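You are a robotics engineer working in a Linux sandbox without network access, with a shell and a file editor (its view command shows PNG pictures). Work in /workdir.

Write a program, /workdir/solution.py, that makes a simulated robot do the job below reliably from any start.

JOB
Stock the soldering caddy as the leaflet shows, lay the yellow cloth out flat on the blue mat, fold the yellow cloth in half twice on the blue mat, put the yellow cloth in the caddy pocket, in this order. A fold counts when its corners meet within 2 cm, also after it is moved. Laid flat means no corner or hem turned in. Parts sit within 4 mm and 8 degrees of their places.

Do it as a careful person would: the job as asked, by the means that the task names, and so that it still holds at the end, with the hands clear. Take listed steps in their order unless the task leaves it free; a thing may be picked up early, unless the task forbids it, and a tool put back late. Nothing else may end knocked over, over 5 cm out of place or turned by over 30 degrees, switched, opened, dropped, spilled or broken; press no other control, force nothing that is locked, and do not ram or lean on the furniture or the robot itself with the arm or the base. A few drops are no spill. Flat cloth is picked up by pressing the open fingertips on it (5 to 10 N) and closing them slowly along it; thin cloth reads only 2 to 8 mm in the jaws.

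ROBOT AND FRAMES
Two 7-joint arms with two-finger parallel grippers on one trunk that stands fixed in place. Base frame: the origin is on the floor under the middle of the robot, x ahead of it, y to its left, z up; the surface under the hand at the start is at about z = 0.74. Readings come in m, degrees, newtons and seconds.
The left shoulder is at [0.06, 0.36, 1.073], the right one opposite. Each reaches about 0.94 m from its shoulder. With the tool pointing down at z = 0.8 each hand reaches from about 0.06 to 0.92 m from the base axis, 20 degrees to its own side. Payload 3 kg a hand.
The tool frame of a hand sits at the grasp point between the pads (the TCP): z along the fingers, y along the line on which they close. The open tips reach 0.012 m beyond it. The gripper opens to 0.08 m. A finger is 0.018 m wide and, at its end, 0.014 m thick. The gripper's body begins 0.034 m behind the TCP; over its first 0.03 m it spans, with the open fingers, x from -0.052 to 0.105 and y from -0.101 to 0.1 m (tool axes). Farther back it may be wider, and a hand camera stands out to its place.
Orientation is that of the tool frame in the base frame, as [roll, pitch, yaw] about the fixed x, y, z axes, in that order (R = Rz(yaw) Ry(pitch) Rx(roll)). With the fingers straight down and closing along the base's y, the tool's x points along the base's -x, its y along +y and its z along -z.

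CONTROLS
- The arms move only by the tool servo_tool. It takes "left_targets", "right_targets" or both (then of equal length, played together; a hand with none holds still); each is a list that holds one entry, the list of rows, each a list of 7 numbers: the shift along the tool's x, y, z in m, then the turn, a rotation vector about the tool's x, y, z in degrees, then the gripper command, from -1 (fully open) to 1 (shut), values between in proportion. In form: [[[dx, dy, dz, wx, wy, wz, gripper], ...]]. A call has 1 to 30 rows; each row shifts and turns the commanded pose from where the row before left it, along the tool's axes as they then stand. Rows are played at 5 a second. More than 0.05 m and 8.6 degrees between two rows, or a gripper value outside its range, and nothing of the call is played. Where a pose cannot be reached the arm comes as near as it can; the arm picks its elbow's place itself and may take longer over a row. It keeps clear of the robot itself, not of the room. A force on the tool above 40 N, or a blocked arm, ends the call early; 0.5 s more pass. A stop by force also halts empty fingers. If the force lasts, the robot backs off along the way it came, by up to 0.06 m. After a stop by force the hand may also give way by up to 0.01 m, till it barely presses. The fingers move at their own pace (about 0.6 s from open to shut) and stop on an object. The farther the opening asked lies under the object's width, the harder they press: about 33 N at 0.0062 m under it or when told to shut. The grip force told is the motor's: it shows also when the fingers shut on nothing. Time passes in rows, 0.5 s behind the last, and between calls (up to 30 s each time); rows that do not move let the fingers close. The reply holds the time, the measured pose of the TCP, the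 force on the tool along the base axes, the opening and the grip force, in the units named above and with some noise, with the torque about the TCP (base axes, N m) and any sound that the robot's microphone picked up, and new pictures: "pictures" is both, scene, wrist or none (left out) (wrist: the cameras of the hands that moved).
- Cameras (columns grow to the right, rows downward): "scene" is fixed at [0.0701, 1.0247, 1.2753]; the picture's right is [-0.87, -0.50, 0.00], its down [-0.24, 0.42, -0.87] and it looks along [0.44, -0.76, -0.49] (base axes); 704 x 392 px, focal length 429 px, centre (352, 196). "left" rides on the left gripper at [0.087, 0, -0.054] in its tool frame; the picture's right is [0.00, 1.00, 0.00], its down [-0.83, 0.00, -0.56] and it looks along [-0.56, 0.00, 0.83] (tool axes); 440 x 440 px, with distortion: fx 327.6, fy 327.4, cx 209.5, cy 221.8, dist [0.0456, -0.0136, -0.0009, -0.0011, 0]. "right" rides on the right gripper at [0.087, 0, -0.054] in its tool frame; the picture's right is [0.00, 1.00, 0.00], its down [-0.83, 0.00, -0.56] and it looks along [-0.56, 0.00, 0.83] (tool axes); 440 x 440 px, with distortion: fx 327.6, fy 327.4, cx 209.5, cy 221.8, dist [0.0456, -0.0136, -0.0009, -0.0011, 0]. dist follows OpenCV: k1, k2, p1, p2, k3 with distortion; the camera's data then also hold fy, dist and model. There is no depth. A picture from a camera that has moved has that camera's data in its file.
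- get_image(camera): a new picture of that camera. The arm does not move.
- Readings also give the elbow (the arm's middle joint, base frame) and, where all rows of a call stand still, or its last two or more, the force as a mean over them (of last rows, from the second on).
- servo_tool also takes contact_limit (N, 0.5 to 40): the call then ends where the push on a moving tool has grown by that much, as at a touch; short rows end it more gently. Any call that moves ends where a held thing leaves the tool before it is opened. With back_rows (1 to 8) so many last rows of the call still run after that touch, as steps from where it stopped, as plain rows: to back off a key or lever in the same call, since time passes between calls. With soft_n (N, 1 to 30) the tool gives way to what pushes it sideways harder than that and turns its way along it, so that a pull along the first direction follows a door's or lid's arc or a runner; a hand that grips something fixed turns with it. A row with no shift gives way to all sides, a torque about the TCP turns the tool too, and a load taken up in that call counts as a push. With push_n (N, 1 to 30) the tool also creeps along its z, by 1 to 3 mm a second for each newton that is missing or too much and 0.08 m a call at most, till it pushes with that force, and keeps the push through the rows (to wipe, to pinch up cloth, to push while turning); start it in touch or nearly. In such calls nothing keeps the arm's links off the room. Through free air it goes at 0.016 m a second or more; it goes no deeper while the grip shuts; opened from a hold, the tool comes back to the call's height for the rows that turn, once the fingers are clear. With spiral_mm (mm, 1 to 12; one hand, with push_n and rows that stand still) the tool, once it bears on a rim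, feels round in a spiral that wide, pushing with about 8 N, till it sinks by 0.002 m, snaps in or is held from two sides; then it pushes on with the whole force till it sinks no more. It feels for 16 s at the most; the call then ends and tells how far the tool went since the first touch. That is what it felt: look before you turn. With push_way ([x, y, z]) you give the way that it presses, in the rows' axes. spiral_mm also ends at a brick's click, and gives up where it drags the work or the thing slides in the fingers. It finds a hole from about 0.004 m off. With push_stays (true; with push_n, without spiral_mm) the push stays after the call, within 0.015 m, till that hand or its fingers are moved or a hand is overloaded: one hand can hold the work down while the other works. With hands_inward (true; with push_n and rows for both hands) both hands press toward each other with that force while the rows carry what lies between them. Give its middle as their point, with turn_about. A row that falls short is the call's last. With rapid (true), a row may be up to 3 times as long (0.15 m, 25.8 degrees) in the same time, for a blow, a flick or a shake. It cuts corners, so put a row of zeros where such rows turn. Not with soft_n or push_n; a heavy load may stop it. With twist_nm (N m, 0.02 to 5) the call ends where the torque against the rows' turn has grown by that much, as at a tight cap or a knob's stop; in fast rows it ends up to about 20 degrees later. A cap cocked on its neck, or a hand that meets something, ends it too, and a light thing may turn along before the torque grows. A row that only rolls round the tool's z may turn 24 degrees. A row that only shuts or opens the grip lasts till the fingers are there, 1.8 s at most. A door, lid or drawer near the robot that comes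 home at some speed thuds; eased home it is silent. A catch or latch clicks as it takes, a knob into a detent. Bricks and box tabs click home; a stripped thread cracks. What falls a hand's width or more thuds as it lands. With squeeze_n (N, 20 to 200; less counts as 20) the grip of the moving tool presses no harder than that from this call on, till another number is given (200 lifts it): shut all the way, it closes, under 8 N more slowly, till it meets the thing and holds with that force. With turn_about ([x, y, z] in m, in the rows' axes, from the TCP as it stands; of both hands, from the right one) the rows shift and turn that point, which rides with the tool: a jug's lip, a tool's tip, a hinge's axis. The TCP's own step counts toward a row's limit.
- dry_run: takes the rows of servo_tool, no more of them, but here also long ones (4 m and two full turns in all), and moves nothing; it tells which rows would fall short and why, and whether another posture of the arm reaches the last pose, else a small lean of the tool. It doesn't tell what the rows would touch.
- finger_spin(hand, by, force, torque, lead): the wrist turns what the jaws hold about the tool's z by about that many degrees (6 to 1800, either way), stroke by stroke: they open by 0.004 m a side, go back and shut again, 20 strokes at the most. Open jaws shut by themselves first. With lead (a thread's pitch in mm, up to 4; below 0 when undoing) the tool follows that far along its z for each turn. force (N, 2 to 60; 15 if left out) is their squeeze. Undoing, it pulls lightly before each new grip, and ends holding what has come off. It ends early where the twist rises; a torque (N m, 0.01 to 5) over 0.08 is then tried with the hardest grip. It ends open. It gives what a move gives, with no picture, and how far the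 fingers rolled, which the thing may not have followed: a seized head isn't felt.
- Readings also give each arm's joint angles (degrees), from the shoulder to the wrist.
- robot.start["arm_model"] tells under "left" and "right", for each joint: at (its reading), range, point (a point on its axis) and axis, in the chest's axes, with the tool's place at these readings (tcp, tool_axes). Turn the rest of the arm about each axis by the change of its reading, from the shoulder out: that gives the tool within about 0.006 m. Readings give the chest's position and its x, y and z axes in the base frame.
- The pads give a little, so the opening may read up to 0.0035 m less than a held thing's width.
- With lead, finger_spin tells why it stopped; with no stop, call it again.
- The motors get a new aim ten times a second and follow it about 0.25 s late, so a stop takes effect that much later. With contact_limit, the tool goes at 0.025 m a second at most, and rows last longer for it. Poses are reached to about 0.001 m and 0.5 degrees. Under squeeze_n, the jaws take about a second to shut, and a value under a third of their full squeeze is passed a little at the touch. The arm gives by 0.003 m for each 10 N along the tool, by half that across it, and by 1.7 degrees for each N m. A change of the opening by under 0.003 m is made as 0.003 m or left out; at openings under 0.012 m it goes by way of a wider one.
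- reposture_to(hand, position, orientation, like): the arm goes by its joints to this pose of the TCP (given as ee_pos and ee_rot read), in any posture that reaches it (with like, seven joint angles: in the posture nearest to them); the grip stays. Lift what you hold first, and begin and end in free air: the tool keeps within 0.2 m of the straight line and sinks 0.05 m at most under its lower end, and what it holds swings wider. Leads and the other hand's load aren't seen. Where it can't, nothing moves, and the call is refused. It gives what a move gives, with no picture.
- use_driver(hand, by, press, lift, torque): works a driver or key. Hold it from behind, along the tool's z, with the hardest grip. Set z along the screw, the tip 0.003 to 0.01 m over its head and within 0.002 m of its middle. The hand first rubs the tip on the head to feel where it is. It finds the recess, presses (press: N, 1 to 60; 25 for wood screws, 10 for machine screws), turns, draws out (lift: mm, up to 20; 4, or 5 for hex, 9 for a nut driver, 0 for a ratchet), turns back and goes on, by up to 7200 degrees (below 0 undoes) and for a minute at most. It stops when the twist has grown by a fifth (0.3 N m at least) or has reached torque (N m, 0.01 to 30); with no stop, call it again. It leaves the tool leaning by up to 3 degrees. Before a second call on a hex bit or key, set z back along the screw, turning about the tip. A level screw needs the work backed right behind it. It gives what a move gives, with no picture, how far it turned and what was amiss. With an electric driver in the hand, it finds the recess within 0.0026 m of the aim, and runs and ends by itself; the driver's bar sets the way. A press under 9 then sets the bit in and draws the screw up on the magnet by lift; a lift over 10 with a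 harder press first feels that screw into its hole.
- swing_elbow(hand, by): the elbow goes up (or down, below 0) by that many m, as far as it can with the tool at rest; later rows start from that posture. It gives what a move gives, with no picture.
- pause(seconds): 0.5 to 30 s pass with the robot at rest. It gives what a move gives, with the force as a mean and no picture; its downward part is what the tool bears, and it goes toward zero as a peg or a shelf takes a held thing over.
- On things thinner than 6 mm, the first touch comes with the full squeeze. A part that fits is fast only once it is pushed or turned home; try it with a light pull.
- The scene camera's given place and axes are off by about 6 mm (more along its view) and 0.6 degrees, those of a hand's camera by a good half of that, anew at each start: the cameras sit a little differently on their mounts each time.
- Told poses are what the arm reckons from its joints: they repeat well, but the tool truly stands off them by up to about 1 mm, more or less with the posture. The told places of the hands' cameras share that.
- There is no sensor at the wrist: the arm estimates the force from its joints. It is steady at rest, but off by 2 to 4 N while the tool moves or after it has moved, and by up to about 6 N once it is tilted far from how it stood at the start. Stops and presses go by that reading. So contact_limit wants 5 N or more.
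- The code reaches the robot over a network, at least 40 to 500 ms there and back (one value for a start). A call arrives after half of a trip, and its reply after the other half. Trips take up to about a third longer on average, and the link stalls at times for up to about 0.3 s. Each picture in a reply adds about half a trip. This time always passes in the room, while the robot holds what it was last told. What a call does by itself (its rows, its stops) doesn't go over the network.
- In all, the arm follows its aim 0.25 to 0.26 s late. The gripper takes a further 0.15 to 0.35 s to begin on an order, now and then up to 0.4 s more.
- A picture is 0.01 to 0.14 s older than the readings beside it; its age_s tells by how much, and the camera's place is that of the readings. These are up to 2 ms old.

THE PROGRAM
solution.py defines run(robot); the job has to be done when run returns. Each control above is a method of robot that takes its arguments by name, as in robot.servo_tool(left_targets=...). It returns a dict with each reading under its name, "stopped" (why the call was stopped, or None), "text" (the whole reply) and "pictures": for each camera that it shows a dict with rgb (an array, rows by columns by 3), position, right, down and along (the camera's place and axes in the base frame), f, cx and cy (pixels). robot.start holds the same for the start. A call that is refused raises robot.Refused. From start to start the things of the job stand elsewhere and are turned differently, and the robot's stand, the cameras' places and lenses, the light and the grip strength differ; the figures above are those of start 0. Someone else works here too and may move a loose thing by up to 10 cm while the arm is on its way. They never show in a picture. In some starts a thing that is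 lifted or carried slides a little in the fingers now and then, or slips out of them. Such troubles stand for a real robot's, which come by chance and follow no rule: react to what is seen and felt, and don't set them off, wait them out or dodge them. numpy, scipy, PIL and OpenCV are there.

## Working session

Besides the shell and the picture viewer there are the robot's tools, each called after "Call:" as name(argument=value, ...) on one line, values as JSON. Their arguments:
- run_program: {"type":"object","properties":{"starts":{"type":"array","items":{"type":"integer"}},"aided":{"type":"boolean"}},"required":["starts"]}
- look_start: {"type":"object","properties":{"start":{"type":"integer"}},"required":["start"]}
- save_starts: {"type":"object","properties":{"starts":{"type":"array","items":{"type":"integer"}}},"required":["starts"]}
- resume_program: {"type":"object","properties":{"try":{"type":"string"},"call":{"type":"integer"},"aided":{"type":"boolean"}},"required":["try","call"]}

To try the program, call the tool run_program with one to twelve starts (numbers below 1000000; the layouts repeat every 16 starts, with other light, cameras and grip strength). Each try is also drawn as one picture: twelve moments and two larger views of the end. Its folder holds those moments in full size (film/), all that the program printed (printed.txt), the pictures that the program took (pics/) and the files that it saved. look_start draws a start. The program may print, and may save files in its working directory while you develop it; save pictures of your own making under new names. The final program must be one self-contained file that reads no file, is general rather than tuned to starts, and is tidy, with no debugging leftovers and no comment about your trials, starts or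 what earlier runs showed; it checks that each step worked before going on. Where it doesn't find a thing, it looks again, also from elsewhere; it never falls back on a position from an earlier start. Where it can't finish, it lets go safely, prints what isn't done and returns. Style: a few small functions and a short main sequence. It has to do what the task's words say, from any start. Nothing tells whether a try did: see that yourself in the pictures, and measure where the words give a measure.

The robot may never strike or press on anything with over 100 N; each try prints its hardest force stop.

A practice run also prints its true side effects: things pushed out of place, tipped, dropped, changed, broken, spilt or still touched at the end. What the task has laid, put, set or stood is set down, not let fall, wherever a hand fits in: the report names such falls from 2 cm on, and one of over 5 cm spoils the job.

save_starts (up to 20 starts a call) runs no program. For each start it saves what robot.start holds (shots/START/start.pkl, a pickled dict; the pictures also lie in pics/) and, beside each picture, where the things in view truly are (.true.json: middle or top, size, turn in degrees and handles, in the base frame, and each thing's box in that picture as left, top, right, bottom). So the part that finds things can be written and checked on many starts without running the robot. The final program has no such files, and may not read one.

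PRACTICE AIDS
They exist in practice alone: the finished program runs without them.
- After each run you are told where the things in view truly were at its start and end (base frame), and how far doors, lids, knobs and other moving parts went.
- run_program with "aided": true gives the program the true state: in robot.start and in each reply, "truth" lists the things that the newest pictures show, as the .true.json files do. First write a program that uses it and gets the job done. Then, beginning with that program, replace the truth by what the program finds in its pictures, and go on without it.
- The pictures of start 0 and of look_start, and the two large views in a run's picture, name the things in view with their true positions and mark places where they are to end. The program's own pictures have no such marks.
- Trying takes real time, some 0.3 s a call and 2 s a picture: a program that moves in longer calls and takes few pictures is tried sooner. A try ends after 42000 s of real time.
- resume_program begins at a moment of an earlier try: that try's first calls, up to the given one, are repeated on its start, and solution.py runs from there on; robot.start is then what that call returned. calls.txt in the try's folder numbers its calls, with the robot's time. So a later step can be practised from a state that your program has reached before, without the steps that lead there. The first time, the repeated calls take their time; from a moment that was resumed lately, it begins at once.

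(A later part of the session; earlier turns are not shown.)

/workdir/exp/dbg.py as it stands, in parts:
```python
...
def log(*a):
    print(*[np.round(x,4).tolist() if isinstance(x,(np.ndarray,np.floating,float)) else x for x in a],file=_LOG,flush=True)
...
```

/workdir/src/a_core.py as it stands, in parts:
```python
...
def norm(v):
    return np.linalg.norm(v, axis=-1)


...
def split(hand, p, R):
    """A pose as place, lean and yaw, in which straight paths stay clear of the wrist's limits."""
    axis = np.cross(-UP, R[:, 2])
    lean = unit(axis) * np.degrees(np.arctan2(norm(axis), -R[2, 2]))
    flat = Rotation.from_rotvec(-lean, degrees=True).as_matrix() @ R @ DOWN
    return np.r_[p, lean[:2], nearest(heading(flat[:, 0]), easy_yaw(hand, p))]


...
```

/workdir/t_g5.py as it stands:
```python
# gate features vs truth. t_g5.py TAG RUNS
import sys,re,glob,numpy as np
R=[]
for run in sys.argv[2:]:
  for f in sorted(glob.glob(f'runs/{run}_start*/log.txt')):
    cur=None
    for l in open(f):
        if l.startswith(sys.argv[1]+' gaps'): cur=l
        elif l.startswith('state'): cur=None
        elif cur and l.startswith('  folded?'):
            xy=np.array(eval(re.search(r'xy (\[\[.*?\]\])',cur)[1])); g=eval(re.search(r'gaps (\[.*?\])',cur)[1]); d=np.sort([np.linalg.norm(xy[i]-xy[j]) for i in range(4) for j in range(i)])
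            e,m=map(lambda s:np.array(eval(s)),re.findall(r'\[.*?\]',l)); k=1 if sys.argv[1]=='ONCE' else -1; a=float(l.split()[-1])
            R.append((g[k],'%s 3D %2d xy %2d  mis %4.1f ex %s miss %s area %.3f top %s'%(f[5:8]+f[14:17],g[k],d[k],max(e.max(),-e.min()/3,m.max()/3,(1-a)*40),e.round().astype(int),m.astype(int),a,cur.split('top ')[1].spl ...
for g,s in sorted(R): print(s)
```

Call:
run_program(starts=[816,817,818,820,821,822,824,825,826,827,828,831], aided=true)

```text
start 816: the program ran to its end; ended at 1480 s after 577 calls; force stops 3, the hardest at 62 N; side effects: none; picture: runs/053_start816/film.png
truly, at the start (base frame, m): cleaner bottle middle [0.698, 0.386, 0.796], turned -94.0 degrees; flux bottle middle [0.765, 0.28, 0.78], turned 41.0 degrees; solder paste jar middle [0.619, 0.386, 0.772], turned -90.0 degrees; solder tube middle [0.535, 0.329, 0.789], turned -87.0 degrees; tip tinner pot middle [0.555, 0.386, 0.767], turned -90.0 degrees; solder mask bottle middle [0.407, 0.283, 0.752], turned 90.0 degrees; swab box middle [0.486, 0.417, 0.788], turned 84.0 degrees; braid box middle [0.491, 0.32, 0.776], turned -90.0 degrees; yellow cloth middle [0.544, -0.3, 0.756], its own corners [[0.636, -0.247, 0.742], [0.601, -0.327, 0.741], [0.504, -0.332, 0.741], [0.467, -0.223, 0.741]], 32% lying open; blue mat top [0.795, 0.095, 0.74], turned 90.0 degrees; caddy pocket top [0.585, 0.041, 0.754], turned -90.0 degrees; soldering caddy middle [0.585, 0.104, 0.761], turned -90.0 degrees; caddy board middle [0.585, 0.17, 0.75], turned -90.0 degrees
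truly, at the end (base frame, m): cleaner bottle middle [0.698, 0.386, 0.796], turned -94.0 degrees; flux bottle middle [0.765, 0.28, 0.78], turned 41.0 degrees; solder paste jar middle [0.619, 0.386, 0.772], turned -90.0 degrees; solder tube middle [0.535, 0.329, 0.789], turned -87.0 degrees; tip tinner pot middle [0.555, 0.386, 0.767], turned -90.0 degrees; solder mask bottle middle [0.407, 0.283, 0.752], turned 90.0 degrees; swab box middle [0.486, 0.417, 0.788], turned 84.0 degrees; braid box middle [0.491, 0.32, 0.776], turned -90.0 degrees; yellow cloth middle [0.587, 0.037, 0.759], its own corners [[0.661, 0.106, 0.762], [0.661, 0.103, 0.755], [0.653, 0.099, 0.755], [0.661, 0.095, 0.768]], 25% lying open; blue mat top [0.795, 0.095, 0.74], turned 90.0 degrees; caddy pocket top [0.585, 0.041, 0.754], turned -90.0 degrees; soldering caddy middle [0.585, 0.104, 0.761], turned -90.0 degrees; caddy board middle [0.585, 0.17, 0.75], turned -90.0 degrees; caddy leaflet middle [0.909, -0.014, 0.873], turned -92.0 degrees
truly, parts that move: brown carton back wall turns from 90 (shut) to 0 (open) degrees: 178 at the start, 178 to 178 on the way, 178 at the end; brown carton back bottom flap turns from 90 (shut) to 0 (open) degrees: 0 at the start, 0 to 0 on the way, 0 at the end; brown carton left bottom flap turns from 90 (shut) to 0 (open) degrees: 0 at the start, 0 to 0 on the way, 0 at the end; brown carton left wall turns from 90 (shut) to 0 (open) degrees: 2 at the start, 2 to 2 on the way, 2 at the end; brown carton left top flap turns from 90 (shut) to 0 (open) degrees: 0 at the start, 0 to 0 on the way, 0 at the end
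stow_cloth done 1480.1

start 817: the program ran to its end; ended at 1530 s after 546 calls; force stops 3, the hardest at 52 N; side effects: none; picture: runs/053_start817/film.png
truly, at the start (base frame, m): cleaner bottle middle [0.62, 0.485, 0.796], turned 93.0 degrees; flux bottle middle [0.615, 0.404, 0.79], turned -68.0 degrees; solder paste jar middle [0.519, 0.408, 0.772], turned -146.0 degrees; solder tube middle [0.556, 0.461, 0.789], turned -54.0 degrees; tip tinner pot middle [0.533, 0.529, 0.765], turned -121.0 degrees; solder mask bottle middle [0.408, 0.534, 0.776], turned 127.0 degrees; swab box middle [0.638, 0.538, 0.778], turned 165.0 degrees; braid box middle [0.36, 0.431, 0.749], turned -52.0 degrees; yellow cloth middle [0.592, -0.141, 0.757], its own corners [[0.702, -0.122, 0.744], [0.647, -0.193, 0.741], [0.547, -0.156, 0.741], [0.551, -0.037, 0.741]], 28% lying open; blue mat top [0.745, 0.195, 0.74], turned 90.0 degrees; caddy pocket top [0.535, 0.141, 0.754], turned -90.0 degrees; soldering caddy middle [0.535, 0.204, 0.761], turned -90.0 degrees; caddy board middle [0.535, 0.27, 0.75], turned -90.0 degrees
truly, at the end (base frame, m): cleaner bottle middle [0.62, 0.485, 0.796], turned 93.0 degrees; flux bottle middle [0.615, 0.404, 0.79], turned -68.0 degrees; solder paste jar middle [0.519, 0.408, 0.772], turned -145.0 degrees; solder tube middle [0.556, 0.461, 0.789], turned -54.0 degrees; tip tinner pot middle [0.533, 0.529, 0.765], turned -121.0 degrees; solder mask bottle middle [0.408, 0.534, 0.776], turned 127.0 degrees; swab box middle [0.638, 0.538, 0.778], turned 165.0 degrees; braid box middle [0.36, 0.431, 0.749], turned -52.0 degrees; yellow cloth middle [0.549, -0.265, 0.749], its own corners [[0.494, -0.35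, 0.741], [0.394, -0.179, 0.741], [0.571, -0.349, 0.756], [0.742, -0.223, 0.756]], 46% lying open; blue mat top [0.745, 0.195, 0.74], turned 90.0 degrees; caddy pocket top [0.535, 0.141, 0.754], turned -90.0 degrees; logger box middle [0.475, -0.51, 0.76], turned -87.0 degrees; servo box middle [0.635, -0.51, 0.757], turned -87.0 degrees; brown carton left bottom flap middle [0.435, -0.67, 0.748], turned to 0.0 degrees (shut 90.0, open 0.0); brown carton left top flap middle [0.595, -0.67, 0.748], turned to 0.0 degrees (shut 90.0, open 0.0); screen box middle [0.695, -0.68, 0.755], turned -87.0 degrees
truly, parts that move: brown carton left bottom flap turns from 90 (shut) to 0 (open) degrees: 0 at the start, 0 to 0 on the way, 0 at the end; brown carton left wall turns from 90 (shut) to 0 (open) degrees: 2 at the start, 2 to 2 on the way, 2 at the end; brown carton left top flap turns from 90 (shut) to 0 (open) degrees: 0 at the start, 0 to 0 on the way, 0 at the end; brown carton back bottom flap turns from 90 (shut) to 0 (open) degrees: 0 at the start, 0 to 0 on the way, 0 at the end
UNFINISHED time

start 818: the program ran to its end; ended at 1316 s after 534 calls; force stops 0; side effects: none; picture: runs/053_start818/film.png
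truly, at the start (base frame, m): cleaner bottle middle [0.662, 0.561, 0.796], turned 57.0 degrees; flux bottle middle [0.697, 0.436, 0.78], turned -138.0 degrees; solder paste jar middle [0.571, 0.524, 0.772], turned -102.0 degrees; solder tube middle [0.462, 0.589, 0.779], turned 14.0 degrees; tip tinner pot middle [0.505, 0.536, 0.767], turned -90.0 degrees; solder mask bottle middle [0.591, 0.586, 0.776], turned 178.0 degrees; swab box middle [0.417, 0.637, 0.752], turned 169.0 degrees; braid box middle [0.359, 0.456, 0.749], turned 122.0 degrees; yellow cloth middle [0.565, -0.078, 0.758], its own corners [[0.669, -0.064, 0.745], [0.614, -0.122, 0.741], [0.529, -0.1, 0.741], [0.509, 0.001, 0.741]], 29% lying open; blue mat top [0.745, 0.245, 0.74], turned 90.0 degrees; caddy pocket top [0.535, 0.191, 0.754], turned -90.0 degrees; soldering caddy middle [0.535, 0.254, 0.761], turned -90.0 degrees; caddy board middle [0.535, 0.32, 0.75], turned -90.0 degrees
truly, at the end (base frame, m): cleaner bottle middle [0.662, 0.561, 0.796], turned 57.0 degrees; flux bottle middle [0.697, 0.436, 0.78], turned -138.0 degrees; solder paste jar middle [0.571, 0.524, 0.772], turned -102.0 degrees; solder tube middle [0.462, 0.589, 0.779], turned 14.0 degrees; tip tinner pot middle [0.505, 0.536, 0.767], turned -90.0 degrees; solder mask bottle middle [0.591, 0.586, 0.776], turned 178.0 degrees; swab box middle [0.417, 0.637, 0.752], turned 169.0 degrees; braid box middle [0.359, 0.456, 0.749], turned 122.0 degrees; yellow cloth middle [0.535, 0.187, 0.76], its own corners [[0.609, 0.246, 0.76], [0.602, 0.244, 0.755], [0.605, 0.257, 0.755], [0.608, 0.257, 0.756]], 25% lying open; blue mat top [0.745, 0.245, 0.74], turned 90.0 degrees; caddy pocket top [0.535, 0.191, 0.754],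 turned -90.0 degrees; soldering caddy middle [0.535, 0.254, 0.761], turned -90.0 degrees; caddy board middle [0.535, 0.32, 0.75], turned -90.0 degrees; caddy leaflet middle [0.862, 0.332, 0.873], turned -91.0 degrees
truly, parts that move: brown carton left bottom flap turns from 90 (shut) to 0 (open) degrees: 0 at the start, 0 to 0 on the way, 0 at the end; brown carton left wall turns from 90 (shut) to 0 (open) degrees: 2 at the start, 2 to 2 on the way, 2 at the end; brown carton back wall turns from 90 (shut) to 0 (open) degrees: 178 at the start, 178 to 178 on the way, 178 at the end; brown carton left top flap turns from 90 (shut) to 0 (open) degrees: 0 at the start, 0 to 0 on the way, 0 at the end; brown carton back bottom flap turns from 90 (shut) to 0 (open) degrees: 0 at the start, 0 to 0 on the way, 0 at the end
stow_cloth done 1315.8

start 820: the program ran to its end; ended at 1540 s after 600 calls; force stops 1, the hardest at 61 N; side effects: none; picture: runs/053_start820/film.png
truly, at the start (base frame, m): cleaner bottle middle [0.535, 0.547, 0.76], turned -11.0 degrees; flux bottle middle [0.585, 0.339, 0.78], turned -31.0 degrees; solder paste jar middle [0.469, 0.436, 0.772], turned -90.0 degrees; solder tube middle [0.492, 0.521, 0.75], turned 180.0 degrees; tip tinner pot middle [0.376, 0.491, 0.762], turned 155.0 degrees; solder mask bottle middle [0.308, 0.431, 0.786], turned -23.0 degrees; swab box middle [0.26, 0.533, 0.761], turned -48.0 degrees; braid box middle [0.28, 0.377, 0.772], turned 175.0 degrees; yellow cloth middle [0.441, -0.191, 0.756], its own corners [[0.527, -0.11, 0.743], [0.511, -0.207, 0.741], [0.411, -0.235, 0.741], [0.356, -0.118, 0.751]], 32% lying open; blue mat top [0.645, 0.145, 0.74], turned 90.0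 degrees; caddy pocket top [0.435, 0.091, 0.754], turned -90.0 degrees; soldering caddy middle [0.435, 0.154, 0.761], turned -90.0 degrees; caddy board middle [0.435, 0.22, 0.75], turned -90.0 degrees
truly, at the end (base frame, m): cleaner bottle middle [0.535, 0.547, 0.76], turned -11.0 degrees; flux bottle middle [0.585, 0.339, 0.78], turned -31.0 degrees; solder paste jar middle [0.469, 0.436, 0.772], turned -90.0 degrees; solder tube middle [0.492, 0.521, 0.75], turned 180.0 degrees; tip tinner pot middle [0.376, 0.491, 0.762], turned 155.0 degrees; solder mask bottle middle [0.308, 0.431, 0.786], turned -23.0 degrees; swab box middle [0.26, 0.533, 0.761], turned -48.0 degrees; braid box middle [0.28, 0.377, 0.772], turned 175.0 degrees; yellow cloth middle [0.475, -0.197, 0.755], its own corners [[0.576, -0.196, 0.741], [0.512, -0.237, 0.789], [0.569, -0.152, 0.741], [0.38, -0.073, 0.745]], 32% lying open; blue mat top [0.645, 0.145, 0.74], turned 90.0 degrees; caddy pocket top [0.435, 0.091, 0.754], turned -90.0 degrees; soldering caddy middle [0.435, 0.154, 0.761], turned -90.0 degrees; brown carton left wall middle [0.415, -0.72, 0.748], turned to 2.0 degrees (shut 90.0, open 0.0); logger box middle [0.375, -0.56, 0.76], turned -87.0 degrees; caddy board middle [0.435, 0.22, 0.75], turned -90.0 degrees; brown carton left top flap middle [0.495, -0.72, 0.748], turned to 0.0 degrees (shut 90.0, open 0.0)
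truly, parts that move: brown carton left wall turns from 90 (shut) to 0 (open) degrees: 2 at the start, 2 to 2 on the way, 2 at the end; brown carton left top flap turns from 90 (shut) to 0 (open) degrees: 0 at the start, 0 to 0 on the way, 0 at the end; brown carton left bottom flap turns from 90 (shut) to 0 (open) degrees: 0 at the start, 0 to 0 on the way, 0 at the end
UNFINISHED time

start 821: the program ran to its end; ended at 1575 s after 567 calls; force stops 1, the hardest at 45 N; side effects: none; picture: runs/053_start821/film.png
truly, at the start (base frame, m): cleaner bottle middle [0.585, 0.415, 0.796], turned -73.0 degrees; flux bottle middle [0.634, 0.287, 0.78], turned 59.0 degrees; solder paste jar middle [0.483, 0.384, 0.772], turned -107.0 degrees; solder tube middle [0.386, 0.319, 0.789], turned -96.0 degrees; tip tinner pot middle [0.334, 0.278, 0.763], turned -179.0 degrees; solder mask bottle middle [0.54, 0.324, 0.786], turned -116.0 degrees; swab box middle [0.38, 0.496, 0.761], turned 19.0 degrees; braid box middle [0.356, 0.384, 0.776], turned -178.0 degrees; yellow cloth middle [0.423, -0.243, 0.759], its own corners [[0.526, -0.217, 0.741], [0.47, -0.289, 0.741], [0.378, -0.267, 0.741], [0.434, -0.158, 0.785]], 27% lying open; blue mat top [0.695, 0.095, 0.74], turned 90.0 degrees; caddy pocket top [0.485, 0.041, 0.754], turned -90.0 degrees; soldering caddy middle [0.485, 0.104, 0.761], turned -90.0 degrees; caddy board middle [0.485, 0.17, 0.75], turned -90.0 degrees; caddy leaflet middle [0.821, 0.151, 0.873], turned -98.0 degrees
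truly, at the end (base frame, m): cleaner bottle middle [0.585, 0.415, 0.796], turned -73.0 degrees; flux bottle middle [0.634, 0.287, 0.78], turned 59.0 degrees; solder paste jar middle [0.483, 0.384, 0.772], turned -107.0 degrees; solder tube middle [0.386, 0.319, 0.789], turned -96.0 degrees; tip tinner pot middle [0.334, 0.278, 0.763], turned -179.0 degrees; solder mask bottle middle [0.54, 0.324, 0.786], turned -116.0 degrees; swab box middle [0.38, 0.496, 0.761], turned 19.0 degrees; braid box middle [0.356, 0.384, 0.776], turned -178.0 degrees; yellow cloth middle [0.579, -0.28, 0.743], its own corners [[0.723, -0.425, 0.749], [0.722, -0.145, 0.753], [0.435, -0.132, 0.741], [0.439, -0.42, 0.76]], 97% lying open; blue mat top [0.695, 0.095, 0.74], turned 90.0 degrees; caddy pocket top [0.485, 0.041, 0.754], turned -90.0 degrees; logger box middle [0.425, -0.61, 0.76], turned -87.0 degrees; servo box middle [0.585, -0.61, 0.757], turned -87.0 degrees; brown carton left wall middle [0.465, -0.77, 0.748], turned to 2.0 degrees (shut 90.0, open 0.0); brown carton left top flap middle [0.545, -0.77, 0.748], turned to 0.0 degrees (shut 90.0, open 0.0); soldering caddy middle [0.485, 0.104, 0.761], turned -90.0 degrees
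truly, parts that move: brown carton left bottom flap turns from 90 (shut) to 0 (open) degrees: 0 at the start, 0 to 0 on the way, 0 at the end; brown carton left wall turns from 90 (shut) to 0 (open) degrees: 2 at the start, 2 to 2 on the way, 2 at the end; brown carton left top flap turns from 90 (shut) to 0 (open) degrees: 0 at the start, 0 to 0 on the way, 0 at the end
UNFINISHED time

start 822: the program ran to its end; ended at 1508 s after 590 calls; force stops 2, the hardest at 54 N; side effects: none; picture: runs/053_start822/film.png
truly, at the start (base frame, m): cleaner bottle middle [0.717, 0.423, 0.76], turned -42.0 degrees; flux bottle middle [0.688, 0.24, 0.78], turned 131.0 degrees; solder paste jar middle [0.372, 0.405, 0.757], turned -141.0 degrees; solder tube middle [0.61, 0.346, 0.789], turned 146.0 degrees; tip tinner pot middle [0.572, 0.274, 0.767], turned 154.0 degrees; solder mask bottle middle [0.484, 0.261, 0.786], turned -13.0 degrees; swab box middle [0.529, 0.35, 0.788], turned -70.0 degrees; braid box middle [0.476, 0.35, 0.776], turned -70.0 degrees; yellow cloth middle [0.498, -0.24, 0.76], its own corners [[0.6, -0.232, 0.742], [0.534, -0.287, 0.741], [0.444, -0.23, 0.741], [0.542, -0.165, 0.749]], 24% lying open; blue mat top [0.745, 0.045, 0.74], turned 90.0 degrees; caddy pocket top [0.535, -0.009, 0.754], turned -90.0 degrees; soldering caddy middle [0.535, 0.054, 0.761], turned -90.0 degrees; caddy board middle [0.535, 0.12, 0.75], turned -90.0 degrees
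truly, at the end (base frame, m): cleaner bottle middle [0.717, 0.423, 0.76], turned -42.0 degrees; flux bottle middle [0.688, 0.24, 0.78], turned 131.0 degrees; solder paste jar middle [0.372, 0.405, 0.757], turned -141.0 degrees; solder tube middle [0.61, 0.346, 0.789], turned 146.0 degrees; tip tinner pot middle [0.572, 0.274, 0.767], turned 154.0 degrees; solder mask bottle middle [0.484, 0.261, 0.786], turned -13.0 degrees; swab box middle [0.529, 0.35, 0.788], turned -70.0 degrees; braid box middle [0.476, 0.35, 0.776], turned -70.0 degrees; yellow cloth middle [0.481, -0.369, 0.745], its own corners [[0.413, -0.193, 0.747], [0.536, -0.421, 0.758], [0.567, -0.542, 0.741], [0.577, -0.293, 0.758]], 58% lying open; blue mat top [0.745, 0.045, 0.74], turned 90.0 degrees; caddy pocket top [0.535, -0.009, 0.754], turned -90.0 degrees; logger box middle [0.475, -0.66, 0.76], turned -87.0 degrees; servo box middle [0.635, -0.66, 0.757], turned -87.0 degrees; soldering caddy middle [0.535, 0.054, 0.761], turned -90.0 degrees; caddy board middle [0.535, 0.12, 0.75], turned -90.0 degrees; brown carton left top flap middle [0.595, -0.82, 0.748], turned to 0.0 degrees (shut 90.0, open 0.0)
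truly, parts that move: brown carton left bottom flap turns from 90 (shut) to 0 (open) degrees: 0 at the start, 0 to 0 on the way, 0 at the end; brown carton left wall turns from 90 (shut) to 0 (open) degrees: 2 at the start, 2 to 2 on the way, 2 at the end; brown carton front bottom flap turns from 90 (shut) to 0 (open) degrees: 0 at the start, 0 to 0 on the way, 0 at the end; brown carton left top flap turns from 90 (shut) to 0 (open) degrees: 0 at the start, 0 to 0 on the way, 0 at the end
UNFINISHED time

start 824: the program ran to its end; ended at 1350 s after 521 calls; force stops 2, the hardest at 57 N; side effects: none; picture: runs/053_start824/film.png
truly, at the start (base frame, m): cleaner bottle middle [0.539, 0.45, 0.796], turned 8.0 degrees; flux bottle middle [0.589, 0.323, 0.78], turned 11.0 degrees; solder paste jar middle [0.375, 0.45, 0.772], turned 70.0 degrees; solder tube middle [0.449, 0.485, 0.779], turned -25.0 degrees; tip tinner pot middle [0.49, 0.373, 0.767], turned -19.0 degrees; solder mask bottle middle [0.256, 0.371, 0.752], turned -89.0 degrees; swab box middle [0.391, 0.367, 0.788], turned 5.0 degrees; braid box middle [0.262, 0.426, 0.749], turned 95.0 degrees; yellow cloth middle [0.496, -0.202, 0.757], its own corners [[0.587, -0.156, 0.749], [0.549, -0.227, 0.741], [0.441, -0.249, 0.741], [0.394, -0.144, 0.741]], 25% lying open; blue mat top [0.645, 0.145, 0.74], turned 90.0 degrees; caddy pocket top [0.435, 0.091, 0.754], turned -90.0 degrees; soldering caddy middle [0.435, 0.154, 0.761], turned -90.0 degrees; caddy board middle [0.435, 0.22, 0.75], turned -90.0 degrees; caddy leaflet middle [0.751, 0.06, 0.873], turned -98.0 degrees
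truly, at the end (base frame, m): cleaner bottle middle [0.539, 0.45, 0.796], turned 8.0 degrees; flux bottle middle [0.589, 0.323, 0.78], turned 11.0 degrees; solder paste jar middle [0.375, 0.45, 0.772], turned 70.0 degrees; solder tube middle [0.449, 0.485, 0.779], turned -25.0 degrees; tip tinner pot middle [0.49, 0.373, 0.767], turned -19.0 degrees; solder mask bottle middle [0.256, 0.371, 0.752], turned -89.0 degrees; swab box middle [0.391, 0.367, 0.788], turned 5.0 degrees; braid box middle [0.262, 0.426, 0.749], turned 95.0 degrees; yellow cloth middle [0.434, 0.089, 0.759], its own corners [[0.509, 0.159, 0.763], [0.499, 0.152, 0.764], [0.492, 0.157, 0.755], [0.508, 0.154, 0.757]], 26% lying open; blue mat top [0.645, 0.145, 0.74], turned 90.0 degrees; caddy pocket top [0.435, 0.091, 0.754], turned -90.0 degrees; soldering caddy middle [0.435, 0.154, 0.761], turned -90.0 degrees; caddy board middle [0.435, 0.22, 0.75], turned -90.0 degrees; caddy leaflet middle [0.751, 0.06, 0.873], turned -98.0 degrees
truly, parts that move: brown carton left wall turns from 90 (shut) to 0 (open) degrees: 2 at the start, 2 to 2 on the way, 2 at the end; brown carton left top flap turns from 90 (shut) to 0 (open) degrees: 0 at the start, 0 to 0 on the way, 0 at the end; brown carton left bottom flap turns from 90 (shut) to 0 (open) degrees: 0 at the start, 0 to 0 on the way, 0 at the end
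stow_cloth done 1349.7

start 825: the program ran to its end; ended at 1517 s after 592 calls; force stops 1, the hardest at 64 N; side effects: none; picture: runs/053_start825/film.png
truly, at the start (base frame, m): cleaner bottle middle [0.607, 0.485, 0.76], turned -1.0 degrees; flux bottle middle [0.635, 0.283, 0.78], turned -162.0 degrees; solder paste jar middle [0.546, 0.367, 0.772], turned -179.0 degrees; solder tube middle [0.528, 0.412, 0.789], turned -63.0 degrees; tip tinner pot middle [0.453, 0.418, 0.767], turned 157.0 degrees; solder mask bottle middle [0.315, 0.461, 0.752], turned -105.0 degrees; swab box middle [0.391, 0.386, 0.788], turned -90.0 degrees; braid box middle [0.311, 0.389, 0.749], turned 65.0 degrees; yellow cloth middle [0.54, -0.257, 0.757], its own corners [[0.653, -0.233, 0.741], [0.584, -0.3, 0.741], [0.447, -0.271, 0.744], [0.565, -0.203, 0.764]], 26% lying open; blue mat top [0.695, 0.095, 0.74], turned 90.0 degrees; caddy pocket top [0.485, 0.041, 0.754], turned -90.0 degrees; soldering caddy middle [0.485, 0.104, 0.761], turned -90.0 degrees; caddy board middle [0.485, 0.17, 0.75], turned -90.0 degrees; caddy leaflet middle [0.805, 0.22, 0.873], turned -83.0 degrees
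truly, at the end (base frame, m): cleaner bottle middle [0.607, 0.485, 0.76], turned -1.0 degrees; flux bottle middle [0.635, 0.283, 0.78], turned -162.0 degrees; solder paste jar middle [0.546, 0.367, 0.772], turned -179.0 degrees; solder tube middle [0.528, 0.412, 0.789], turned -63.0 degrees; tip tinner pot middle [0.453, 0.418, 0.767], turned 157.0 degrees; solder mask bottle middle [0.315, 0.461, 0.752], turned -105.0 degrees; swab box middle [0.391, 0.386, 0.788], turned -90.0 degrees; braid box middle [0.311, 0.389, 0.749], turned 65.0 degrees; yellow cloth middle [0.47, -0.278, 0.755], its own corners [[0.556, -0.389, 0.75], [0.472, -0.225, 0.743], [0.438, -0.107, 0.746], [0.491, -0.259, 0.741]], 26% lying open; blue mat top [0.695, 0.095, 0.74], turned 90.0 degrees; caddy pocket top [0.485, 0.041, 0.754], turned -90.0 degrees; soldering caddy middle [0.485, 0.104, 0.761], turned -90.0 degrees; caddy board middle [0.485, 0.17, 0.75], turned -90.0 degrees; logger box middle [0.425, -0.61, 0.76], turned -87.0 degrees; brown carton left bottom flap middle [0.385, -0.77, 0.748], turned to 0.0 degrees (shut 90.0, open 0.0); brown carton left wall middle [0.465, -0.77, 0.748], turned to 2.0 degrees (shut 90.0, open 0.0)
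truly, parts that move: brown carton left bottom flap turns from 90 (shut) to 0 (open) degrees: 0 at the start, 0 to 0 on the way, 0 at the end; brown carton left wall turns from 90 (shut) to 0 (open) degrees: 2 at the start, 2 to 2 on the way, 2 at the end; brown carton left top flap turns from 90 (shut) to 0 (open) degrees: 0 at the start, 0 to 0 on the way, 0 at the end
UNFINISHED time

start 826: the program ran to its end; ended at 1606 s after 632 calls; force stops 1, the hardest at 49 N; side effects: none; picture: runs/053_start826/film.png
truly, at the start (base frame, m): cleaner bottle middle [0.579, 0.349, 0.796], turned -91.0 degrees; flux bottle middle [0.681, 0.302, 0.754], turned -89.0 degrees; solder paste jar middle [0.512, 0.286, 0.772], turned -163.0 degrees; solder tube middle [0.527, 0.421, 0.75], turned 0.0 degrees; tip tinner pot middle [0.332, 0.237, 0.763], turned 77.0 degrees; solder mask bottle middle [0.303, 0.314, 0.752], turned -90.0 degrees; swab box middle [0.42, 0.268, 0.788], turned -129.0 degrees; braid box middle [0.471, 0.389, 0.766], turned -160.0 degrees; yellow cloth middle [0.463, -0.244, 0.758], its own corners [[0.574, -0.269, 0.743], [0.504, -0.306, 0.741], [0.412, -0.228, 0.741], [0.5, -0.182, 0.761]], 28% lying open; blue mat top [0.695, 0.045, 0.74], turned 90.0 degrees; caddy pocket top [0.485, -0.009, 0.754], turned -90.0 degrees; caddy leaflet middle [0.807, 0.129, 0.873], turned -93.0 degrees; soldering caddy middle [0.485, 0.054, 0.761], turned -90.0 degrees; caddy board middle [0.485, 0.12, 0.75], turned -90.0 degrees
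truly, at the end (base frame, m): cleaner bottle middle [0.579, 0.349, 0.796], turned -91.0 degrees; flux bottle middle [0.681, 0.302, 0.754], turned -89.0 degrees; solder paste jar middle [0.512, 0.286, 0.772], turned -163.0 degrees; solder tube middle [0.527, 0.421, 0.75], turned 0.0 degrees; swab box middle [0.42, 0.268, 0.788], turned -129.0 degrees; braid box middle [0.471, 0.389, 0.766], turned -160.0 degrees; yellow cloth middle [0.519, -0.294, 0.744], its own corners [[0.41, -0.467, 0.741], [0.348, -0.208, 0.75], [0.623, -0.13, 0.742], [0.655, -0.397, 0.741]], 91% lying open; blue mat top [0.695, 0.045, 0.74], turned 90.0 degrees; caddy pocket top [0.485, -0.009, 0.754], turned -90.0 degrees; logger box middle [0.425, -0.66, 0.76], turned -87.0 degrees; servo box middle [0.585, -0.66, 0.757], turned -87.0 degrees; brown carton left bottom flap middle [0.385, -0.82, 0.748], turned to 0.0 degrees (shut 90.0, open 0.0); soldering caddy middle [0.485, 0.054, 0.761], turned -90.0 degrees; brown carton left wall middle [0.465, -0.82, 0.748], turned to 2.0 degrees (shut 90.0, open 0.0); caddy board middle [0.485, 0.12, 0.75], turned -90.0 degrees; brown carton left top flap middle [0.545, -0.82, 0.748], turned to 0.0 degrees (shut 90.0, open 0.0)
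truly, parts that move: brown carton left bottom flap turns from 90 (shut) to 0 (open) degrees: 0 at the start, 0 to 0 on the way, 0 at the end; brown carton left wall turns from 90 (shut) to 0 (open) degrees: 2 at the start, 2 to 2 on the way, 2 at the end; brown carton left top flap turns from 90 (shut) to 0 (open) degrees: 0 at the start, 0 to 0 on the way, 0 at the end
UNFINISHED time

start 827: the program ran to its end; ended at 1717 s after 674 calls; force stops 0; side effects: none; picture: runs/053_start827/film.png
truly, at the start (base frame, m): cleaner bottle middle [0.631, 0.436, 0.796], turned -90.0 degrees; flux bottle middle [0.69, 0.359, 0.78], turned -88.0 degrees; solder paste jar middle [0.58, 0.371, 0.772], turned -48.0 degrees; solder tube middle [0.55, 0.483, 0.779], turned 134.0 degrees; tip tinner pot middle [0.501, 0.413, 0.767], turned -70.0 degrees; solder mask bottle middle [0.351, 0.442, 0.752], turned -89.0 degrees; swab box middle [0.447, 0.486, 0.778], turned -11.0 degrees; braid box middle [0.38, 0.337, 0.772], turned 28.0 degrees; yellow cloth middle [0.539, -0.233, 0.762], its own corners [[0.631, -0.21, 0.741], [0.572, -0.283, 0.741], [0.487, -0.229, 0.743], [0.584, -0.168, 0.744]], 20% lying open; blue mat top [0.745, 0.145, 0.74], turned 90.0 degrees; caddy pocket top [0.535, 0.091, 0.754], turned -90.0 degrees; soldering caddy middle [0.535, 0.154, 0.761], turned -90.0 degrees; caddy board middle [0.535, 0.22, 0.75], turned -90.0 degrees; caddy leaflet middle [0.836, 0.225, 0.873], turned -91.0 degrees
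truly, at the end (base frame, m): cleaner bottle middle [0.631, 0.436, 0.796], turned -90.0 degrees; flux bottle middle [0.69, 0.359, 0.78], turned -88.0 degrees; solder paste jar middle [0.58, 0.371, 0.772], turned -48.0 degrees; solder tube middle [0.55, 0.483, 0.779], turned 134.0 degrees; tip tinner pot middle [0.501, 0.413, 0.767], turned -70.0 degrees; solder mask bottle middle [0.351, 0.442, 0.752], turned -89.0 degrees; swab box middle [0.447, 0.486, 0.778], turned -11.0 degrees; braid box middle [0.38, 0.337, 0.772], turned 28.0 degrees; yellow cloth middle [0.627, -0.231, 0.747], its own corners [[0.657, -0.166, 0.741], [0.659, -0.149, 0.741], [0.67, -0.138, 0.742], [0.676, -0.149, 0.754]], 27% lying open; blue mat top [0.745, 0.145, 0.74], turned 90.0 degrees; caddy pocket top [0.535, 0.091, 0.754], turned -90.0 degrees; soldering caddy middle [0.535, 0.154, 0.761], turned -90.0 degrees; caddy board middle [0.535, 0.22, 0.75], turned -90.0 degrees; caddy leaflet middle [0.836, 0.225, 0.873], turned -91.0 degrees; servo box middle [0.635, -0.56, 0.757], turned -87.0 degrees
truly, parts that move: brown carton left bottom flap turns from 90 (shut) to 0 (open) degrees: 0 at the start, 0 to 0 on the way, 0 at the end; brown carton left wall turns from 90 (shut) to 0 (open) degrees: 2 at the start, 2 to 2 on the way, 2 at the end; brown carton front bottom flap turns from 90 (shut) to 0 (open) degrees: 0 at the start, 0 to 0 on the way, 0 at the end; brown carton left top flap turns from 90 (shut) to 0 (open) degrees: 0 at the start, 0 to 0 on the way, 0 at the end
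UNFINISHED time

start 828: the program ran to its end; ended at 1522 s after 563 calls; force stops 2, the hardest at 60 N; side effects: none; picture: runs/053_start828/film.png
truly, at the start (base frame, m): cleaner bottle middle [0.518, 0.394, 0.796], turned 92.0 degrees; flux bottle middle [0.674, 0.236, 0.76], turned 77.0 degrees; solder paste jar middle [0.454, 0.368, 0.772], turned 30.0 degrees; solder tube middle [0.339, 0.251, 0.779], turned -178.0 degrees; tip tinner pot middle [0.448, 0.439, 0.763], turned -122.0 degrees; solder mask bottle middle [0.303, 0.368, 0.752], turned 90.0 degrees; swab box middle [0.357, 0.487, 0.752], turned -13.0 degrees; braid box middle [0.391, 0.32, 0.776], turned -90.0 degrees; yellow cloth middle [0.419, -0.246, 0.758], its own corners [[0.525, -0.221, 0.741], [0.464, -0.294, 0.741], [0.392, -0.264, 0.741], [0.363, -0.153, 0.741]], 29% lying open; blue mat top [0.695, 0.095, 0.74], turned 90.0 degrees; caddy pocket top [0.485, 0.041, 0.754], turned -90.0 degrees; soldering caddy middle [0.485, 0.104, 0.761], turned -90.0 degrees; caddy board middle [0.485, 0.17, 0.75], turned -90.0 degrees; caddy leaflet middle [0.8, 0.062, 0.873], turned -90.0 degrees
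truly, at the end (base frame, m): cleaner bottle middle [0.518, 0.394, 0.796], turned 92.0 degrees; flux bottle middle [0.674, 0.236, 0.76], turned 77.0 degrees; solder paste jar middle [0.454, 0.368, 0.772], turned 30.0 degrees; solder tube middle [0.339, 0.251, 0.779], turned -178.0 degrees; tip tinner pot middle [0.448, 0.439, 0.763], turned -122.0 degrees; solder mask bottle middle [0.303, 0.368, 0.752], turned 90.0 degrees; swab box middle [0.357, 0.487, 0.752], turned -13.0 degrees; braid box middle [0.391, 0.32, 0.776], turned -90.0 degrees; yellow cloth middle [0.438, -0.35, 0.748], its own corners [[0.313, -0.339, 0.752], [0.511, -0.381, 0.762], [0.476, -0.361, 0.75], [0.327, -0.257, 0.741]], 36% lying open; blue mat top [0.695, 0.095, 0.74], turned 90.0 degrees; caddy pocket top [0.485, 0.041, 0.754], turned -90.0 degrees; logger box middle [0.425, -0.61, 0.76], turned -87.0 degrees; servo box middle [0.585, -0.61, 0.757], turned -87.0 degrees
truly, parts that move: brown carton left wall turns from 90 (shut) to 0 (open) degrees: 2 at the start, 2 to 2 on the way, 2 at the end; brown carton left top flap turns from 90 (shut) to 0 (open) degrees: 0 at the start, 0 to 0 on the way, 0 at the end; brown carton left bottom flap turns from 90 (shut) to 0 (open) degrees: 0 at the start, 0 to 0 on the way, 0 at the end
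UNFINISHED time

start 831: the program ran to its end; ended at 1509 s after 577 calls; force stops 4, the hardest at 64 N; side effects: none; picture: runs/053_start831/film.png
truly, at the start (base frame, m): cleaner bottle middle [0.528, 0.49, 0.76], turned -178.0 degrees; flux bottle middle [0.613, 0.294, 0.78], turned -179.0 degrees; solder paste jar middle [0.462, 0.368, 0.772], turned -2.0 degrees; solder tube middle [0.469, 0.32, 0.789], turned -90.0 degrees; tip tinner pot middle [0.405, 0.386, 0.767], turned -90.0 degrees; solder mask bottle middle [0.252, 0.348, 0.752], turned 90.0 degrees; swab box middle [0.3, 0.476, 0.752], turned 47.0 degrees; braid box middle [0.341, 0.32, 0.776], turned -90.0 degrees; yellow cloth middle [0.385, -0.214, 0.756], its own corners [[0.502, -0.205, 0.743], [0.434, -0.26, 0.741], [0.289, -0.224, 0.741], [0.328, -0.104, 0.741]], 31% lying open; blue mat top [0.645, 0.095, 0.74], turned 90.0 degrees; caddy pocket top [0.435, 0.041, 0.754], turned -90.0 degrees; soldering caddy middle [0.435, 0.104, 0.761], turned -90.0 degrees; caddy board middle [0.435, 0.17, 0.75], turned -90.0 degrees; caddy leaflet middle [0.758, 0.181, 0.873], turned -86.0 degrees
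truly, at the end (base frame, m): cleaner bottle middle [0.528, 0.49, 0.76], turned -178.0 degrees; flux bottle middle [0.613, 0.294, 0.78], turned -179.0 degrees; solder paste jar middle [0.462, 0.368, 0.772], turned -2.0 degrees; solder tube middle [0.469, 0.32, 0.789], turned -90.0 degrees; tip tinner pot middle [0.405, 0.386, 0.767], turned -90.0 degrees; solder mask bottle middle [0.252, 0.348, 0.752], turned 90.0 degrees; swab box middle [0.3, 0.476, 0.752], turned 47.0 degrees; braid box middle [0.341, 0.32, 0.776], turned -90.0 degrees; yellow cloth middle [0.435, 0.034, 0.758], its own corners [[0.511, 0.088, 0.762], [0.516, 0.093, 0.758], [0.515, 0.094, 0.757], [0.508, 0.095, 0.755]], 26% lying open; blue mat top [0.645, 0.095, 0.74], turned 90.0 degrees; caddy pocket top [0.435, 0.041, 0.754], turned -90.0 degrees; soldering caddy middle [0.435, 0.104, 0.761], turned -90.0 degrees; caddy board middle [0.435, 0.17, 0.75], turned -90.0 degrees; caddy leaflet middle [0.758, 0.181, 0.873], turned -86.0 degrees
truly, parts that move: brown carton left wall turns from 90 (shut) to 0 (open) degrees: 2 at the start, 2 to 2 on the way, 2 at the end; brown carton left top flap turns from 90 (shut) to 0 (open) degrees: 0 at the start, 0 to 0 on the way, 0 at the end; brown carton left bottom flap turns from 90 (shut) to 0 (open) degrees: 0 at the start, 0 to 0 on the way, 0 at the end
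stow_cloth done 1508.2
```

```bash
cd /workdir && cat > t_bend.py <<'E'
import sys,re,glob,numpy as np,collections
U=[]
for run in sys.argv[1:]:
  for f in sorted(glob.glob(f'runs/{run}_start*/log.txt')):
    L=open(f).read().split('\n'); last=None; ops=[]; pend=[]
    for i,l in enumerate(L):
        if l.startswith('state'): last=None; ops=[]
        elif l.startswith('close') and float(l.split('open ')[1].split()[0])>.8:
            c=np.array(eval(l[6:l.index(' open')])); fl=next((k for k in L[i+1:i+8] if 'flat?' in k),None)
            if not fl: continue
            m=np.array(eval(re.findall(r'\[.*?\]',fl)[1]))*1000
            q=c[:,:2]-c[:,:2].mean(0); o=[int(np.argmax(q@d)) for d in ((-1,.8),(.8,1),(1,-.8),(-.8,-1))]; z=(c[o,2]-.74)*1000; c=c[o]
            for p,w,tilt,hold,n in ops:
                k=int(np.argmin(np.linalg.norm(last[2][:,:2]-p[:2],axis=1))); U.append((k,last[0][k],last[1][k],m[k],z[k],w,tilt,hold,n))
            last=(m,z,c); ops=[]
        elif l.startswith('lip grip 1') and last:
            g=[(np.array(eval(x[0])),float(x[1])*1e4) for x in re.findall(r'\| \w (\[.*?\]).*? w ([0-9.]+)',l)]
            pend=[x for x in g if 9<x[1]<20.5]; ops+=[x+(-1,-1,0) for x in g if not 9<x[1]<20.5]
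        elif l.startswith('  BEND') and last:
            w=l.split(); ops+=[x+(float(w[1]),float(w[2]),len(pend)) for x in pend]
A=np.array(U); print(len(A))
for name,sel in (('none',A[:,6]<0),('t0 h0',(A[:,6]==0)&(A[:,7]==0)),('t0 h4',(A[:,6]==0)&(A[:,7]==4)),('t+ h0',(A[:,6]>0)&(A[:,7]==0)),('t+ h4',(A[:,6]>0)&(A[:,7]==4))):
    print(name)
    for zl,zh in ((-30,2.5),(2.5,8.5),(8.5,13.5),(13.5,50)):
        a=A[sel&(A[:,2]>zl)&(A[:,2]<zh)]
        if len(a): print('  z %d-%d n%d: z'%(zl,zh,len(a)),a[:,2].mean().round(1),'->',np.percentile(a[:,4],[25,50,75]).round(),a[:,4].mean().round(1),'miss',a[:,1].mean().round(1),'->',a[:,3].mean().round(1),'w',np.percentile(a[:,5],[25,50,75]).round())
np.save('/tmp/bend.npy',A)
E
python3 t_bend.py 053; python3 t_g5.py TWICE 053; python3 t_g5.py POCKET 053; grep -c "FLAT True" runs/053*/log.txt | tr '\n' ' ' | sed 's/runs.053_start//g; s/.log.txt//g'; grep -h "  FLAT" runs/053*/log.txt | wc -l
```

```text
147
none
  z -30-2 n18: z 1.2 -> [1. 1. 1.] 1.8 miss 8.1 -> 7.7 w [23. 24. 27.]
  z 2-8 n12: z 5.8 -> [1. 5. 9.] 5.6 miss 1.9 -> 4.2 w [22. 24. 64.]
  z 8-13 n18: z 11.6 -> [10. 11. 13.] 10.8 miss 4.4 -> 4.5 w [ 0. 22. 57.]
  z 13-50 n4: z 18.3 -> [14. 15. 18.] 16.3 miss 9.5 -> 7.0 w [ 0. 10. 21.]
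t0 h0
  z -30-2 n3: z 1.0 -> [1. 1. 1.] 1.0 miss 8.3 -> 5.3 w [16. 18. 18.]
  z 8-13 n15: z 12.0 -> [ 4.  7. 10.] 7.2 miss 2.9 -> 2.7 w [18. 18. 18.]
  z 13-50 n9: z 14.8 -> [ 4.  9. 12.] 8.4 miss 2.9 -> 2.4 w [17. 18. 19.]
t0 h4
  z -30-2 n1: z 1.0 -> [1. 1. 1.] 1.0 miss 14.0 -> 11.0 w [16. 16. 16.]
  z 2-8 n1: z 8.0 -> [6. 6. 6.] 6.0 miss 3.0 -> 2.0 w [19. 19. 19.]
  z 8-13 n10: z 11.4 -> [1. 5. 7.] 4.9 miss 3.6 -> 3.2 w [18. 18. 18.]
  z 13-50 n8: z 15.6 -> [10. 11. 14.] 12.6 miss 3.8 -> 2.2 w [15. 16. 17.]
t+ h0
  z 2-8 n1: z 6.0 -> [2. 2. 2.] 2.0 miss 1.0 -> 2.0 w [18. 18. 18.]
  z 8-13 n14: z 11.7 -> [2. 4. 8.] 5.3 miss 1.6 -> 2.6 w [17. 17. 18.]
  z 13-50 n13: z 17.8 -> [ 7.  8. 13.] 10.8 miss 7.3 -> 3.9 w [18. 18. 19.]
t+ h4
  z -30-2 n1: z 1.0 -> [4. 4. 4.] 4.0 miss 10.0 -> 1.0 w [15. 15. 15.]
  z 2-8 n3: z 7.7 -> [ 1.  1. 11.] 7.7 miss 3.0 -> 3.0 w [17. 19. 20.]
  z 8-13 n9: z 11.0 -> [1. 1. 4.] 3.0 miss 2.7 -> 2.7 w [17. 18. 18.]
  z 13-50 n7: z 16.7 -> [7. 7. 9.] 7.3 miss 5.1 -> 1.9 w [16. 19. 19.]
053827 3D 12 xy 11  mis  3.7 ex [ 4  1  4 -1] miss [5 4 2 4] area 1.009 top 19
053828 3D 15 xy 11  mis  4.7 ex [5 1 4 0] miss [4 3 2 8] area 1.021 top 16
053831 3D 15 xy 14  mis  5.4 ex [5 5 5 0] miss [6 3 6 6] area 1.030 top 24
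053818 3D 17 xy 16  mis  3.4 ex [ 3  0  3 -1] miss [3 3 3 6] area 1.006 top 25
053821 3D 18 xy 16  mis  7.5 ex [ 5  0  8 -2] miss [7 3 1 6] area 1.021 top 22
053822 3D 18 xy 17  mis  6.8 ex [ 5  1  7 -1] miss [6 6 1 5] area 1.029 top 25
053824 3D 18 xy 15  mis  4.0 ex [4 2 2 0] miss [ 4  4  1 12] area 1.009 top 22
053824 3D 18 xy 15  mis  5.2 ex [5 3 4 0] miss [7 2 5 5] area 1.026 top 20
053816 3D 19 xy 14  mis  5.1 ex [4 3 5 0] miss [5 1 5 6] area 1.025 top 19
053816 3D 20 xy 20  mis  6.8 ex [2 0 7 0] miss [ 5  5  1 10] area 1.012 top 27
053818 3D 20 xy 19  mis  4.2 ex [ 4  1  4 -3] miss [4 6 2 7] area 1.010 top 26
053820 3D 21 xy 19  mis  6.8 ex [ 4 -1  7 -1] miss [5 4 1 9] area 1.022 top 27
053825 3D 21 xy 18  mis 10.1 ex [ 4 10  3  1] miss [ 4  2 11  8] area 1.037 top 27
053820 3D 26 xy 16  mis  8.9 ex [ 6 -2  9 -1] miss [5 5 1 6] area 1.025 top 26
053831 3D 26 xy 25  mis  3.7 ex [4 3 4 0] miss [5 2 4 5] area 1.018 top 24
053827 3D 31 xy 30  mis  7.3 ex [ 7  1  5 -1] miss [9 6 1 7] area 1.022 top 22
053817 3D 40 xy 39  mis  6.5 ex [ 6  6  3 -2] miss [2 9 4 4] area 1.031 top 29
053822 3D 72 xy 72  mis 15.2 ex [-4  7  3 15] miss [29 18 26 19] area 0.936 top 39
053831 3D 10 xy  8  mis  8.4 ex [8 2 6 3] miss [7 4 3 5] area 1.059 top 33
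053828 3D 11 xy  5  mis  8.6 ex [8 6 9 6] miss [5 3 2 5] area 1.091 top 28
053818 3D 13 xy 12  mis  7.8 ex [6 8 0 4] miss [ 4  3  4 13] area 1.037 top 38
053818 3D 14 xy 14  mis  4.5 ex [4 4 4 2] miss [4 8 1 6] area 1.033 top 38
053820 3D 15 xy 13  mis  8.1 ex [ 5  8  8 -3] miss [5 4 5 7] area 1.040 top 39
053816 3D 16 xy 11  mis  7.2 ex [5 7 7 5] miss [6 4 5 4] area 1.060 top 34
053822 3D 16 xy 15  mis  6.3 ex [6 5 6 6] miss [6 6 1 7] area 1.070 top 37
053831 3D 16 xy 12  mis  7.2 ex [7 4 6 4] miss [6 3 2 6] area 1.059 top 30
053824 3D 18 xy 13  mis  5.8 ex [5 6 5 4] miss [4 5 2 5] area 1.060 top 31
053824 3D 19 xy 17  mis  7.4 ex [7 6 6 4] miss [8 2 4 4] area 1.069 top 33
053827 3D 21 xy 21  mis  4.8 ex [5 4 4 3] miss [4 5 2 4] area 1.044 top 36
053816 3D 22 xy 18  mis  6.2 ex [5 6 4 1] miss [ 6  2  1 11] area 1.038 top 38
053817 3D 23 xy 21  mis 16.8 ex [17  5  9  3] miss [ 3 10  7  5] area 1.100 top 42
816:2 817:1 818:2 820:2 821:2 822:2 824:2 825:1 826:1 827:2 828:2 831:2 69
```

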